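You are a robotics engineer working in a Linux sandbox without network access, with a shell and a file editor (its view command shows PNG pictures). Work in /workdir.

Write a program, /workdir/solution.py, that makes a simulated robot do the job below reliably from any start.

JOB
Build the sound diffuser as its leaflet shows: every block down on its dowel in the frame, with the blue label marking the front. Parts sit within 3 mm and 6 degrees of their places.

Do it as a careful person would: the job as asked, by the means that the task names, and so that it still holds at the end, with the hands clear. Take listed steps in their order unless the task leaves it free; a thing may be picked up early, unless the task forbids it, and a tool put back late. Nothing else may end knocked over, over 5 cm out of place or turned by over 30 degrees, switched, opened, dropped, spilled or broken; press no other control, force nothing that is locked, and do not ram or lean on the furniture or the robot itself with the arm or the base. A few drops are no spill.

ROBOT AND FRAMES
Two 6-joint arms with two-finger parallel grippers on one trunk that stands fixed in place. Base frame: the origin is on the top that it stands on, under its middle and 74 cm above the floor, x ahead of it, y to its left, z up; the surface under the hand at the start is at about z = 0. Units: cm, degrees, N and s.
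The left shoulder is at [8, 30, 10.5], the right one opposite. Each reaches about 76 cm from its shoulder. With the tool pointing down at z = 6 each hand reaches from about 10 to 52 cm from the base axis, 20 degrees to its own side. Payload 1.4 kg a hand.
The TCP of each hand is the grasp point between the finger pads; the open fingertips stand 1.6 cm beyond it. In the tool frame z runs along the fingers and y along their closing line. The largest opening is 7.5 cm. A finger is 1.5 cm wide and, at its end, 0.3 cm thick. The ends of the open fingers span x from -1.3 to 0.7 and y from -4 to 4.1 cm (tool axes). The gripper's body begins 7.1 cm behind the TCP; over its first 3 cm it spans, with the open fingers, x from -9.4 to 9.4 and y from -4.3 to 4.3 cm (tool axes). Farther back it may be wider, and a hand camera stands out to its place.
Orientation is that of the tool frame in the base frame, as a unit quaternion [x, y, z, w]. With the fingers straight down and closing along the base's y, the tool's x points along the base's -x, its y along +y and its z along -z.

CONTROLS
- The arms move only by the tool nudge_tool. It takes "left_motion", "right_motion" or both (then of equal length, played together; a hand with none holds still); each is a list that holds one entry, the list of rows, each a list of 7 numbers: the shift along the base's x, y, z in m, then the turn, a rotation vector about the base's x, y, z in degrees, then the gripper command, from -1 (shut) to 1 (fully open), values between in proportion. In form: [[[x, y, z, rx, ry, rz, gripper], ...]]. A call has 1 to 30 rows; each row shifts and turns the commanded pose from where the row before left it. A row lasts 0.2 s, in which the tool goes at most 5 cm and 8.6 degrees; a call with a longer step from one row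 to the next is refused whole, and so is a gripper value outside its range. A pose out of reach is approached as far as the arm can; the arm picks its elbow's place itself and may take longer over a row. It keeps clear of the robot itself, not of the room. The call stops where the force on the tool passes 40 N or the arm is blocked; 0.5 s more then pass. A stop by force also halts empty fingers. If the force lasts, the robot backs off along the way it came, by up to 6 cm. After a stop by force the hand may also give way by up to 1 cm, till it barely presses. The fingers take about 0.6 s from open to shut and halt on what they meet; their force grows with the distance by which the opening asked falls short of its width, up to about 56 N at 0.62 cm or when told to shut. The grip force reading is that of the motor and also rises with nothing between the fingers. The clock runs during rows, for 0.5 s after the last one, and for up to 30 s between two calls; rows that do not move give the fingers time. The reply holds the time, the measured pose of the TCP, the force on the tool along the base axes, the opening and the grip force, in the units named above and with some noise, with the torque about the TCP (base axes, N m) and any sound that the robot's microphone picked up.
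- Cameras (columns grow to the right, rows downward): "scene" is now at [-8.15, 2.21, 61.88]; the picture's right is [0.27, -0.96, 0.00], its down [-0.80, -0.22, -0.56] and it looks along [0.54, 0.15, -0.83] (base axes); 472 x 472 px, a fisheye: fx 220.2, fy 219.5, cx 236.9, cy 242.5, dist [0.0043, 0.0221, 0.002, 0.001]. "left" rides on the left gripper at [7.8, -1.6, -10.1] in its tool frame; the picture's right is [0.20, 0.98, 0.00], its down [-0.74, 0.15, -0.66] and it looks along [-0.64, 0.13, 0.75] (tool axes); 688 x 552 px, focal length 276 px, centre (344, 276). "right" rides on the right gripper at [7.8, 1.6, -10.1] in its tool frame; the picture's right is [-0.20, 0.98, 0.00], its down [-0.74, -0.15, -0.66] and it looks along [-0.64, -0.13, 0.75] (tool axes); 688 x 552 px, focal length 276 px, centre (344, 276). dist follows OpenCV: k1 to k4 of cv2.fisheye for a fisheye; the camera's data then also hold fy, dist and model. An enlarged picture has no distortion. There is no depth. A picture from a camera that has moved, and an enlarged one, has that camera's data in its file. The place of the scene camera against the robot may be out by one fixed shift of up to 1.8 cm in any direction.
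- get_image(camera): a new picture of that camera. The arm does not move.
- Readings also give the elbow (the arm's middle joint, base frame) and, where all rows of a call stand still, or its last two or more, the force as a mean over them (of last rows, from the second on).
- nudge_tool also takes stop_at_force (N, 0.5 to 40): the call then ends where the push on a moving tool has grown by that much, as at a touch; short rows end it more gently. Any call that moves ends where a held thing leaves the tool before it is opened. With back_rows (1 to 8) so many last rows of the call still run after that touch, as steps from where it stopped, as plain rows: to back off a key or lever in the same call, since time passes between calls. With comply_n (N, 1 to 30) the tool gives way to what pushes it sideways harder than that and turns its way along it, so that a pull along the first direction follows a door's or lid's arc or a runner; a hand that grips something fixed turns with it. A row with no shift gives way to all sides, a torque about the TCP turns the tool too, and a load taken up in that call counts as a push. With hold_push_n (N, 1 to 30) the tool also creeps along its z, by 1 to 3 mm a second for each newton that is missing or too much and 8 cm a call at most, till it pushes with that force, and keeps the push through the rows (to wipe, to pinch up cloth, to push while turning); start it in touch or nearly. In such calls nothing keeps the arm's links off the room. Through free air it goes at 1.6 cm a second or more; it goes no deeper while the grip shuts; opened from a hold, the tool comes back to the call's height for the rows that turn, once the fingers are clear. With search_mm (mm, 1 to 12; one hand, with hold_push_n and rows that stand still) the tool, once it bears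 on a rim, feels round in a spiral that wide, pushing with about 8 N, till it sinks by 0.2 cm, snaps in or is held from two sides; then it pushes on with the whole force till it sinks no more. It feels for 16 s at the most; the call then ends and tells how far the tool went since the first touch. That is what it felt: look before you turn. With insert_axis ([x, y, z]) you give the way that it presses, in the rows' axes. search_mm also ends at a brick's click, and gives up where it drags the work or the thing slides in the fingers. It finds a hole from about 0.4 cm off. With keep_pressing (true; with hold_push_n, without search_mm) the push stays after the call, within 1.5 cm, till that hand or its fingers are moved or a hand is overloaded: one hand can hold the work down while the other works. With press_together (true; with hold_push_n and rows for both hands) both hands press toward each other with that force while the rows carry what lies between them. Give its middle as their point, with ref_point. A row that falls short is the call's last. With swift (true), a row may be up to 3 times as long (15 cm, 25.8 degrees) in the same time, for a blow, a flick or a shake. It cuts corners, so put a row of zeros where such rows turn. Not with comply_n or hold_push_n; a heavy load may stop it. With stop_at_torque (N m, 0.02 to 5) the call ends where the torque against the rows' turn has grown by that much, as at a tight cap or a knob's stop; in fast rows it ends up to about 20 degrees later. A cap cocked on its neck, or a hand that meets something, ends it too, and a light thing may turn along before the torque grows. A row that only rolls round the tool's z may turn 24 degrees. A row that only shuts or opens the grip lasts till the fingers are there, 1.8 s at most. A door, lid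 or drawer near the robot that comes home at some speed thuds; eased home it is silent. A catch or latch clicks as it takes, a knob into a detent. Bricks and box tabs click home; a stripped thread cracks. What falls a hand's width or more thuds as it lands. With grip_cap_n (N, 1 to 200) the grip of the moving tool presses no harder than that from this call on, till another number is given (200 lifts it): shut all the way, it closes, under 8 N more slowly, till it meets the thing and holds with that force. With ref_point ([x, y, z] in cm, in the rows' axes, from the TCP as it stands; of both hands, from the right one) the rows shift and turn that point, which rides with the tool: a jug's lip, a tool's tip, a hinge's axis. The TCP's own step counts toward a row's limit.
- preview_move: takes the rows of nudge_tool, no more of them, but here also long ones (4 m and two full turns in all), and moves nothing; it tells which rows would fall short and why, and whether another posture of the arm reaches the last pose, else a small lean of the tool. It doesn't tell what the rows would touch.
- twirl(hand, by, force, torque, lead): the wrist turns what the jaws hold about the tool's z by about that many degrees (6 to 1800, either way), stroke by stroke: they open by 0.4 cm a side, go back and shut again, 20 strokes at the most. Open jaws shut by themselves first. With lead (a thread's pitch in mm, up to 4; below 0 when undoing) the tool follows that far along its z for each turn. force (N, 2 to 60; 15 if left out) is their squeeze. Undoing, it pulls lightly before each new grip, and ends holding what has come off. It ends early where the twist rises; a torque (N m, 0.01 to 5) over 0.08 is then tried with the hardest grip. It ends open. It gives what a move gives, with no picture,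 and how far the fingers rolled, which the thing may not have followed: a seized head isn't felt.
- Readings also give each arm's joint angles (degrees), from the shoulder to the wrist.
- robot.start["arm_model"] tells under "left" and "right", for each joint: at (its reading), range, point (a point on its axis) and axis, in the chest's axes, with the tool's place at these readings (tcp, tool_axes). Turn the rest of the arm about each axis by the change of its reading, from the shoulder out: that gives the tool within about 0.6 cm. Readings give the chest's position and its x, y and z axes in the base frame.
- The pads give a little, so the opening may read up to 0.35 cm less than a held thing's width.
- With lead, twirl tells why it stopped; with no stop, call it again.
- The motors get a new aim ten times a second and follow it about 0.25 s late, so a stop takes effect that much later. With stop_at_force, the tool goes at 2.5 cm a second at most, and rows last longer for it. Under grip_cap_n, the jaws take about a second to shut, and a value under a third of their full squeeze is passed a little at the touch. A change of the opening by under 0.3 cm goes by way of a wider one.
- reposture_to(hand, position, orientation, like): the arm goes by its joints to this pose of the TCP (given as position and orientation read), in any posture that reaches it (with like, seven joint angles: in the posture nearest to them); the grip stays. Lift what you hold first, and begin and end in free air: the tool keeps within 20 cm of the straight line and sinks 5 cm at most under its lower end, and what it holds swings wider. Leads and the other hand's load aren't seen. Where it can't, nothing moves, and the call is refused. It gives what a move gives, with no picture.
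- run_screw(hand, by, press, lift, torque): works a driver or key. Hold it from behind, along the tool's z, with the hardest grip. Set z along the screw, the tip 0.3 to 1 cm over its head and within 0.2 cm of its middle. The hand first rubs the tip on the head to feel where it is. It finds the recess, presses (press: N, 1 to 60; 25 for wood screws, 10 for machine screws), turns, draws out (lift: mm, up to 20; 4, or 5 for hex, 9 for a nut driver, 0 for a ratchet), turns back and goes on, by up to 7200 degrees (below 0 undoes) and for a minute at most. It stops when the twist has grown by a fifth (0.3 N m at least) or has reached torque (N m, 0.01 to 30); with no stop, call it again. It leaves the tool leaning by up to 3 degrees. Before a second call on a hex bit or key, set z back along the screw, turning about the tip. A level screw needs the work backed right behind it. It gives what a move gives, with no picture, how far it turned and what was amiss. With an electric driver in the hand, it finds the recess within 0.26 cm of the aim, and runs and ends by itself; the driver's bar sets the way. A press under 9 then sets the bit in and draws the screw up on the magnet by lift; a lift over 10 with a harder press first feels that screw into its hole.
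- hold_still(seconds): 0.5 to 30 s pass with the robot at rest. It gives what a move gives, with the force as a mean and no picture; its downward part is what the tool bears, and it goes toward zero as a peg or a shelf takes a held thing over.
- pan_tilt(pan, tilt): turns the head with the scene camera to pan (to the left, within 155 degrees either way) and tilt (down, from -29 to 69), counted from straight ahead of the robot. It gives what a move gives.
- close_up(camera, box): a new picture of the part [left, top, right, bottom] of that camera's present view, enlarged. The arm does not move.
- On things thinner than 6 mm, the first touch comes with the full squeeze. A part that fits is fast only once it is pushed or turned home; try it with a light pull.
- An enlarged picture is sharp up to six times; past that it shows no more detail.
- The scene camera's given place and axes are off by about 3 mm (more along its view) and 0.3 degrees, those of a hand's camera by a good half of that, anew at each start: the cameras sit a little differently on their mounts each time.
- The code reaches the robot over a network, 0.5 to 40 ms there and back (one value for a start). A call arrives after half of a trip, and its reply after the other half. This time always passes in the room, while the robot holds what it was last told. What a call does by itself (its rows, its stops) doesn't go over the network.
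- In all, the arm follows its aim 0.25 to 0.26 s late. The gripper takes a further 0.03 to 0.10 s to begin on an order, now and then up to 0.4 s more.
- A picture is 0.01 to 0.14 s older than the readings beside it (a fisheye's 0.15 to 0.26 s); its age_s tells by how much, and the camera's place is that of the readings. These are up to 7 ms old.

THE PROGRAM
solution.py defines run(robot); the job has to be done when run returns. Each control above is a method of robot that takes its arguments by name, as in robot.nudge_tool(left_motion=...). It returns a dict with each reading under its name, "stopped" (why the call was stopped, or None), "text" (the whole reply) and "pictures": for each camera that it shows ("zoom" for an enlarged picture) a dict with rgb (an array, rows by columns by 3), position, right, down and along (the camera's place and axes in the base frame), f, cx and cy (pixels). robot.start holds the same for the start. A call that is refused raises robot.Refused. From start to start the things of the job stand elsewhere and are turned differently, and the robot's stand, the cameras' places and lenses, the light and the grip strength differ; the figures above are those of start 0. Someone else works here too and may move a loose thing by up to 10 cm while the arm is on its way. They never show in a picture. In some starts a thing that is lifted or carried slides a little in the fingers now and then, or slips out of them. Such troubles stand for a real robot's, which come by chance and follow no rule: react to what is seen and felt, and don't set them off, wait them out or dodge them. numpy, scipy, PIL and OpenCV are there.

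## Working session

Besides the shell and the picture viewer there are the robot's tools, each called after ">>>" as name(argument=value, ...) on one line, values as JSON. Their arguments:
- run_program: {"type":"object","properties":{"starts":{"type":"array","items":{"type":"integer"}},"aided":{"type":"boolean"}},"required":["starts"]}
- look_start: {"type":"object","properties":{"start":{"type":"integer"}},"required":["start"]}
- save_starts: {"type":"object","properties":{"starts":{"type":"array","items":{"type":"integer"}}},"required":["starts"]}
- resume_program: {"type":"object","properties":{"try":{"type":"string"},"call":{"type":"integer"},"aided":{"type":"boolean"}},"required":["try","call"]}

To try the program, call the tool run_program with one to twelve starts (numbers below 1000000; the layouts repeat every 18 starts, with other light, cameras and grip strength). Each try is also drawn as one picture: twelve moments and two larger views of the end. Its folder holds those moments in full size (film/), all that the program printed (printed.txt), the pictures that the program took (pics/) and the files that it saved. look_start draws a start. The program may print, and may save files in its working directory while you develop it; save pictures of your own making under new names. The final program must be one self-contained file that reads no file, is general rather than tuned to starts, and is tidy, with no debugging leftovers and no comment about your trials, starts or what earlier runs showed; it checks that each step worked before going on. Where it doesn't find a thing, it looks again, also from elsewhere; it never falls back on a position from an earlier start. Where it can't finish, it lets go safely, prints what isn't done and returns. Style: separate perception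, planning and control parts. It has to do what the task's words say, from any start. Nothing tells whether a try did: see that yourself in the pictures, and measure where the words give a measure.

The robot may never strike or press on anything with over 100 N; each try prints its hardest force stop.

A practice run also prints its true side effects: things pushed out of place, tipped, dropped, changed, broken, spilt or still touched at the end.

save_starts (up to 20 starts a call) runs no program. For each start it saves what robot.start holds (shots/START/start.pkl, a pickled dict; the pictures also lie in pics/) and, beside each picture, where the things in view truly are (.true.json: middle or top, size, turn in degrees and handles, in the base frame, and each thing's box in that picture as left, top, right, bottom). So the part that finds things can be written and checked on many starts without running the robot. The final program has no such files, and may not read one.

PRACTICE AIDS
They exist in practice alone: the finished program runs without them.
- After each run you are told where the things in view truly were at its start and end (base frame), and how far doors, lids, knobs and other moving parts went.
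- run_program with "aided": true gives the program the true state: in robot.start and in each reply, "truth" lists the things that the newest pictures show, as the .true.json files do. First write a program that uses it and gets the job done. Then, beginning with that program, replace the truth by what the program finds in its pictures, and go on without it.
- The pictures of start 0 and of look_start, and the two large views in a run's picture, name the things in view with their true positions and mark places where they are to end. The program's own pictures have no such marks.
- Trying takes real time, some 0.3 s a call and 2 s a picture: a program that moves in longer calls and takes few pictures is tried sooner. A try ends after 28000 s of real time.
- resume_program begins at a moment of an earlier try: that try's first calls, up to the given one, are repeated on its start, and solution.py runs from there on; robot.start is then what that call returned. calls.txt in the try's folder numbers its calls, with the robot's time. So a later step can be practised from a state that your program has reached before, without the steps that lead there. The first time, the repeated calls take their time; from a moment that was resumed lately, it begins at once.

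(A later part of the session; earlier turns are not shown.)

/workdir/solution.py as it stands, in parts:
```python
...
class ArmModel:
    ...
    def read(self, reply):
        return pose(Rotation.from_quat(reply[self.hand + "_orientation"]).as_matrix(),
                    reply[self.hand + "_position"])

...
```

View /workdir/v/a.png

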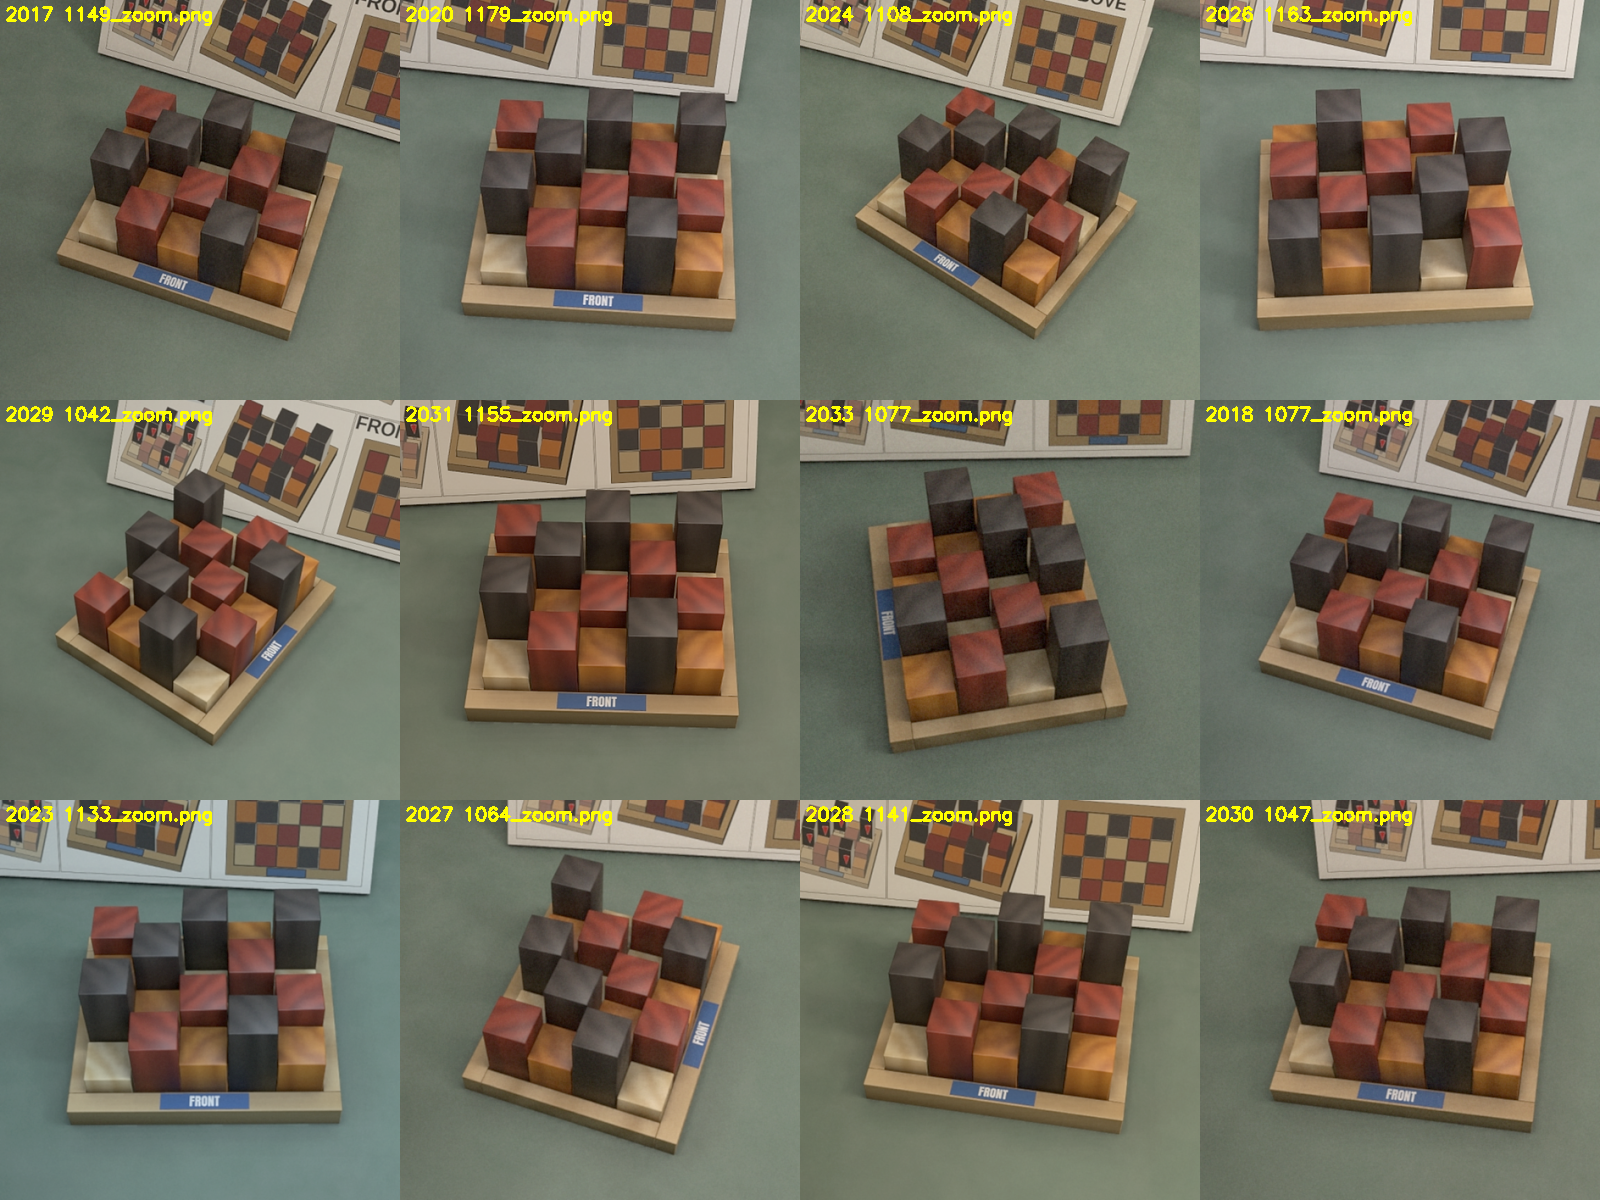

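```bash
cd /workdir && python3 - <<'EOF'
import numpy as np
D='''2017 33.4 10.8 1.3 -94 30.8 3.3 4.6 -2 31.1 7.1 2.6 176 39.1 10.4 5.6 -5 31.7 14.8 3.6 -95 35.6 14.5 5.6 -4 38.9 6.5 3.6 -95 32.0 18.6 5.6 -94 28.2 19.0 2.6 -94 35.0 6.9 4.6 -97 39.4 14.2 2.6 176 38.5 2.7 5.6 -4 27.0 3.6 3.6 85 27.9 15.1 4.6 -94 35.3 10.7 2.6 -95 39.7 18.0 4.6 175
2020 35.8 8.6 1.3 -83 40.5 17.0 4.6 -82 37.6 8.9 2.6 8 42.5 1.7 5.6 8 33.4 12.2 3.6 -83 41.5 9.3 5.6 8 31.0 0.2 3.6 -83 37.2 12.7 5.6 8 29.1 15.5 2.6 7 38.2 5.1 4.6 -86 41.0 13.2 2.6 -82 32.9 16.0 5.6 -83 36.7 16.5 3.6 -172 29.6 11.7 4.6 9 38.7 1.2 2.6 98 34.8 0.8 4.6 97
2024 37.4 18.9 1.3 -103 33.8 11.8 4.6 -101 34.7 15.5 2.6 168 43.0 17.6 5.6 167 42.2 13.9 3.6 -102 37.2 26.8 5.6 78 36.3 23.1 3.6 -103 41.4 10.1 5.6 -12 43.9 21.4 2.6 -13 44.7 25.2 4.6 -102 33.5 27.6 2.6 168 40.1 22.2 5.6 167 31.8 20.2 3.6 78 32.6 23.9 4.6 -13 39.2 18.4 2.6 167 38.5 14.7 4.6 -102
2026 36.2 10.3 1.3 106 35.8 18.2 4.6 -164 35.4 6.0 5.6 -73 39.1 7.2 3.6 -163 30.6 8.6 5.6 -74 36.5 2.3 3.6 16 28.4 16.0 5.6 -74 43.9 4.6 2.6 107 32.8 1.3 4.6 -73 34.3 9.8 2.6 -73 40.6 15.6 5.6 -74 29.5 12.3 3.6 106 38.0 10.9 4.6 -74 36.9 14.6 2.6 -164 33.2 13.4 4.6 -164 31.7 4.9 2.6 -73
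2029 38.3 19.1 1.3 -14 33.1 14.3 4.6 -102 35.9 25.6 2.6 167 47.1 22.8 5.6 -104 34.1 18.1 3.6 -104 35.0 21.8 5.6 -14 44.4 11.6 3.6 -14 30.3 19.1 5.6 -103 46.2 19.1 2.6 -104 42.4 20.0 4.6 166 38.7 20.9 2.6 166 39.6 24.7 5.6 167 31.2 22.8 3.6 166 37.8 17.2 4.6 166 29.4 15.3 2.6 -13 32.2 26.5 4.6 -104
2031 37.9 0.9 1.3 -92 43.9 8.4 4.6 -90 43.8 4.6 2.6 178 43.4 -7.0 5.6 -92 43.6 -3.1 3.6 -91 43.6 0.7 5.6 180 31.8 -6.6 3.6 -2 36.2 8.7 5.6 -2 39.6 -6.9 2.6 -92 32.2 4.9 4.6 -91 39.7 0.9 2.6 -92 32.0 -2.8 5.6 -91 32.1 1.1 3.6 -92 36.0 1.0 4.6 178 32.3 8.8 2.6 88 39.7 -3.1 4.6 0
2033 32.9 1.5 1.3 -170 29.4 -1.1 4.6 -167 28.7 2.7 2.6 -80 40.1 4.8 5.6 -170 36.3 4.0 3.6 -170 26.3 -5.5 5.6 10 31.9 7.2 3.6 -80 33.8 -4.2 5.6 -170 25.6 -1.7 2.6 -169 32.6 3.4 4.6 -170 33.2 -0.4 2.6 10 28.1 6.5 5.6 -170 40.8 1.0 3.6 10 24.9 2.0 4.6 -79 39.4 8.5 2.6 100 35.6 7.8 4.6 -171
2018 36.4 10.0 1.3 -96 33.7 2.4 4.6 -96 34.0 6.3 2.6 174 41.4 1.8 5.6 -6 34.8 14.0 3.6 -95 30.2 6.7 5.6 -5 29.8 2.8 3.6 -96 38.6 13.6 5.6 175 38.3 9.8 2.6 -6 37.9 6.0 4.6 -96 42.5 13.3 2.6 175 42.1 9.4 5.6 -5 41.7 5.6 3.6 84 34.5 10.2 4.6 -6 31.3 18.2 2.6 173 42.9 17.1 4.6 -5
2023 38.1 3.9 1.3 -89 40.1 0.0 4.6 -89 32.2 11.5 2.6 -89 40.0 7.7 5.6 -89 36.1 7.7 3.6 -89 44.0 -3.8 5.6 -89 44.0 0.1 3.6 -89 32.4 -0.1 5.6 -90 40.0 3.9 2.6 -179 36.2 -3.8 4.6 2 43.8 7.8 2.6 -180 36.1 11.5 5.6 91 32.3 3.8 3.6 -180 43.8 11.6 4.6 -179 40.1 -3.8 2.6 91 32.3 7.6 4.6 -88
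2027 33.8 8.3 1.3 -9 27.1 15.2 4.6 171 41.7 9.0 2.6 172 30.3 10.8 5.6 -100 29.7 7.0 3.6 -10 25.9 7.7 5.6 82 32.8 2.6 3.6 81 36.7 2.0 5.6 -99 37.3 5.8 2.6 -98 29.1 3.2 4.6 -100 30.8 14.6 2.6 81 34.7 14.0 5.6 -95 40.5 1.4 3.6 171 33.5 6.4 4.6 -8 25.3 3.8 2.6 -99 37.9 9.6 4.6 85
2028 42.9 8.6 1.3 -89 41.0 8.6 4.6 -88 37.1 16.2 2.6 91 44.8 12.4 5.6 -89 40.9 12.4 3.6 91 48.7 8.6 5.6 2 48.8 4.8 3.6 -178 37.2 4.7 5.6 2 44.8 8.6 2.6 -179 41.1 0.8 4.6 -89 48.6 12.5 2.6 -179 48.8 1.0 5.6 92 37.2 0.8 3.6 -179 37.1 12.3 4.6 -89 44.9 0.9 2.6 -179 48.6 16.3 4.6 -87
2030 34.6 3.7 1.3 -98 32.7 4.0 4.6 -97 32.2 0.2 2.6 172 39.3 -4.7 5.6 -8 33.2 7.8 3.6 -98 33.7 11.6 5.6 -8 27.9 -3.1 3.6 172 28.4 0.7 5.6 -99 35.5 -4.2 2.6 -98 41.4 10.6 4.6 -99 40.9 6.7 2.6 -97 37.1 7.3 5.6 -8 37.6 11.1 3.6 -8 36.0 -0.4 4.6 173 29.9 12.2 2.6 172 29.4 8.3 4.6 -97'''
pat='rcbob/obcrc/borcr/crobo'.split('/')[::-1]
for l in D.split('\n'):
    s,*v=l.split();v=np.array(v,float).reshape(-1,4);f,b=v[0],v[1:]
    z=((b[:,0]-f[0])+1j*(b[:,1]-f[1]))*np.exp(-1j*np.radians(f[3]));p=np.c_[z.real,z.imag]/3.85+[2,1.5];c=p.round().astype(int)
    ok=all(abs(2.6+'corb'.index(pat[j][i])-h)<.05 for (i,j),h in zip(c,b[:,2]))
    print(s,len(b),'cells+heights',ok,'max mm %.1f'%(38.5*np.linalg.norm(p-c,axis=1).max()),'max deg',np.abs((b[:,3]-f[3]+45)%90-45).max())
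EOF
rm -rf __pycache__; grep -c -E "DEV|dev\(|open\(|pickle" solution.py
```

```text
2017 15 cells+heights True max mm 1.5 max deg 3.0
2020 15 cells+heights True max mm 1.3 max deg 3.0
2024 15 cells+heights True max mm 1.1 max deg 2.0
2026 15 cells+heights True max mm 1.7 max deg 1.0
2029 15 cells+heights True max mm 1.4 max deg 2.0
2031 15 cells+heights True max mm 1.4 max deg 2.0
2033 15 cells+heights True max mm 1.0 max deg 3.0
2018 15 cells+heights True max mm 1.7 max deg 1.0
2023 15 cells+heights True max mm 1.2 max deg 1.0
2027 15 cells+heights True max mm 1.0 max deg 4.0
2028 15 cells+heights True max mm 1.2 max deg 2.0
2030 15 cells+heights True max mm 0.9 max deg 1.0
0
```

```bash
cd /workdir && md5sum solution.py && python -c "import ast;ast.parse(open('solution.py').read());print('parses')"
```

```text
743ea531dd213194c523d43bee7bb73d  solution.py
parses
```

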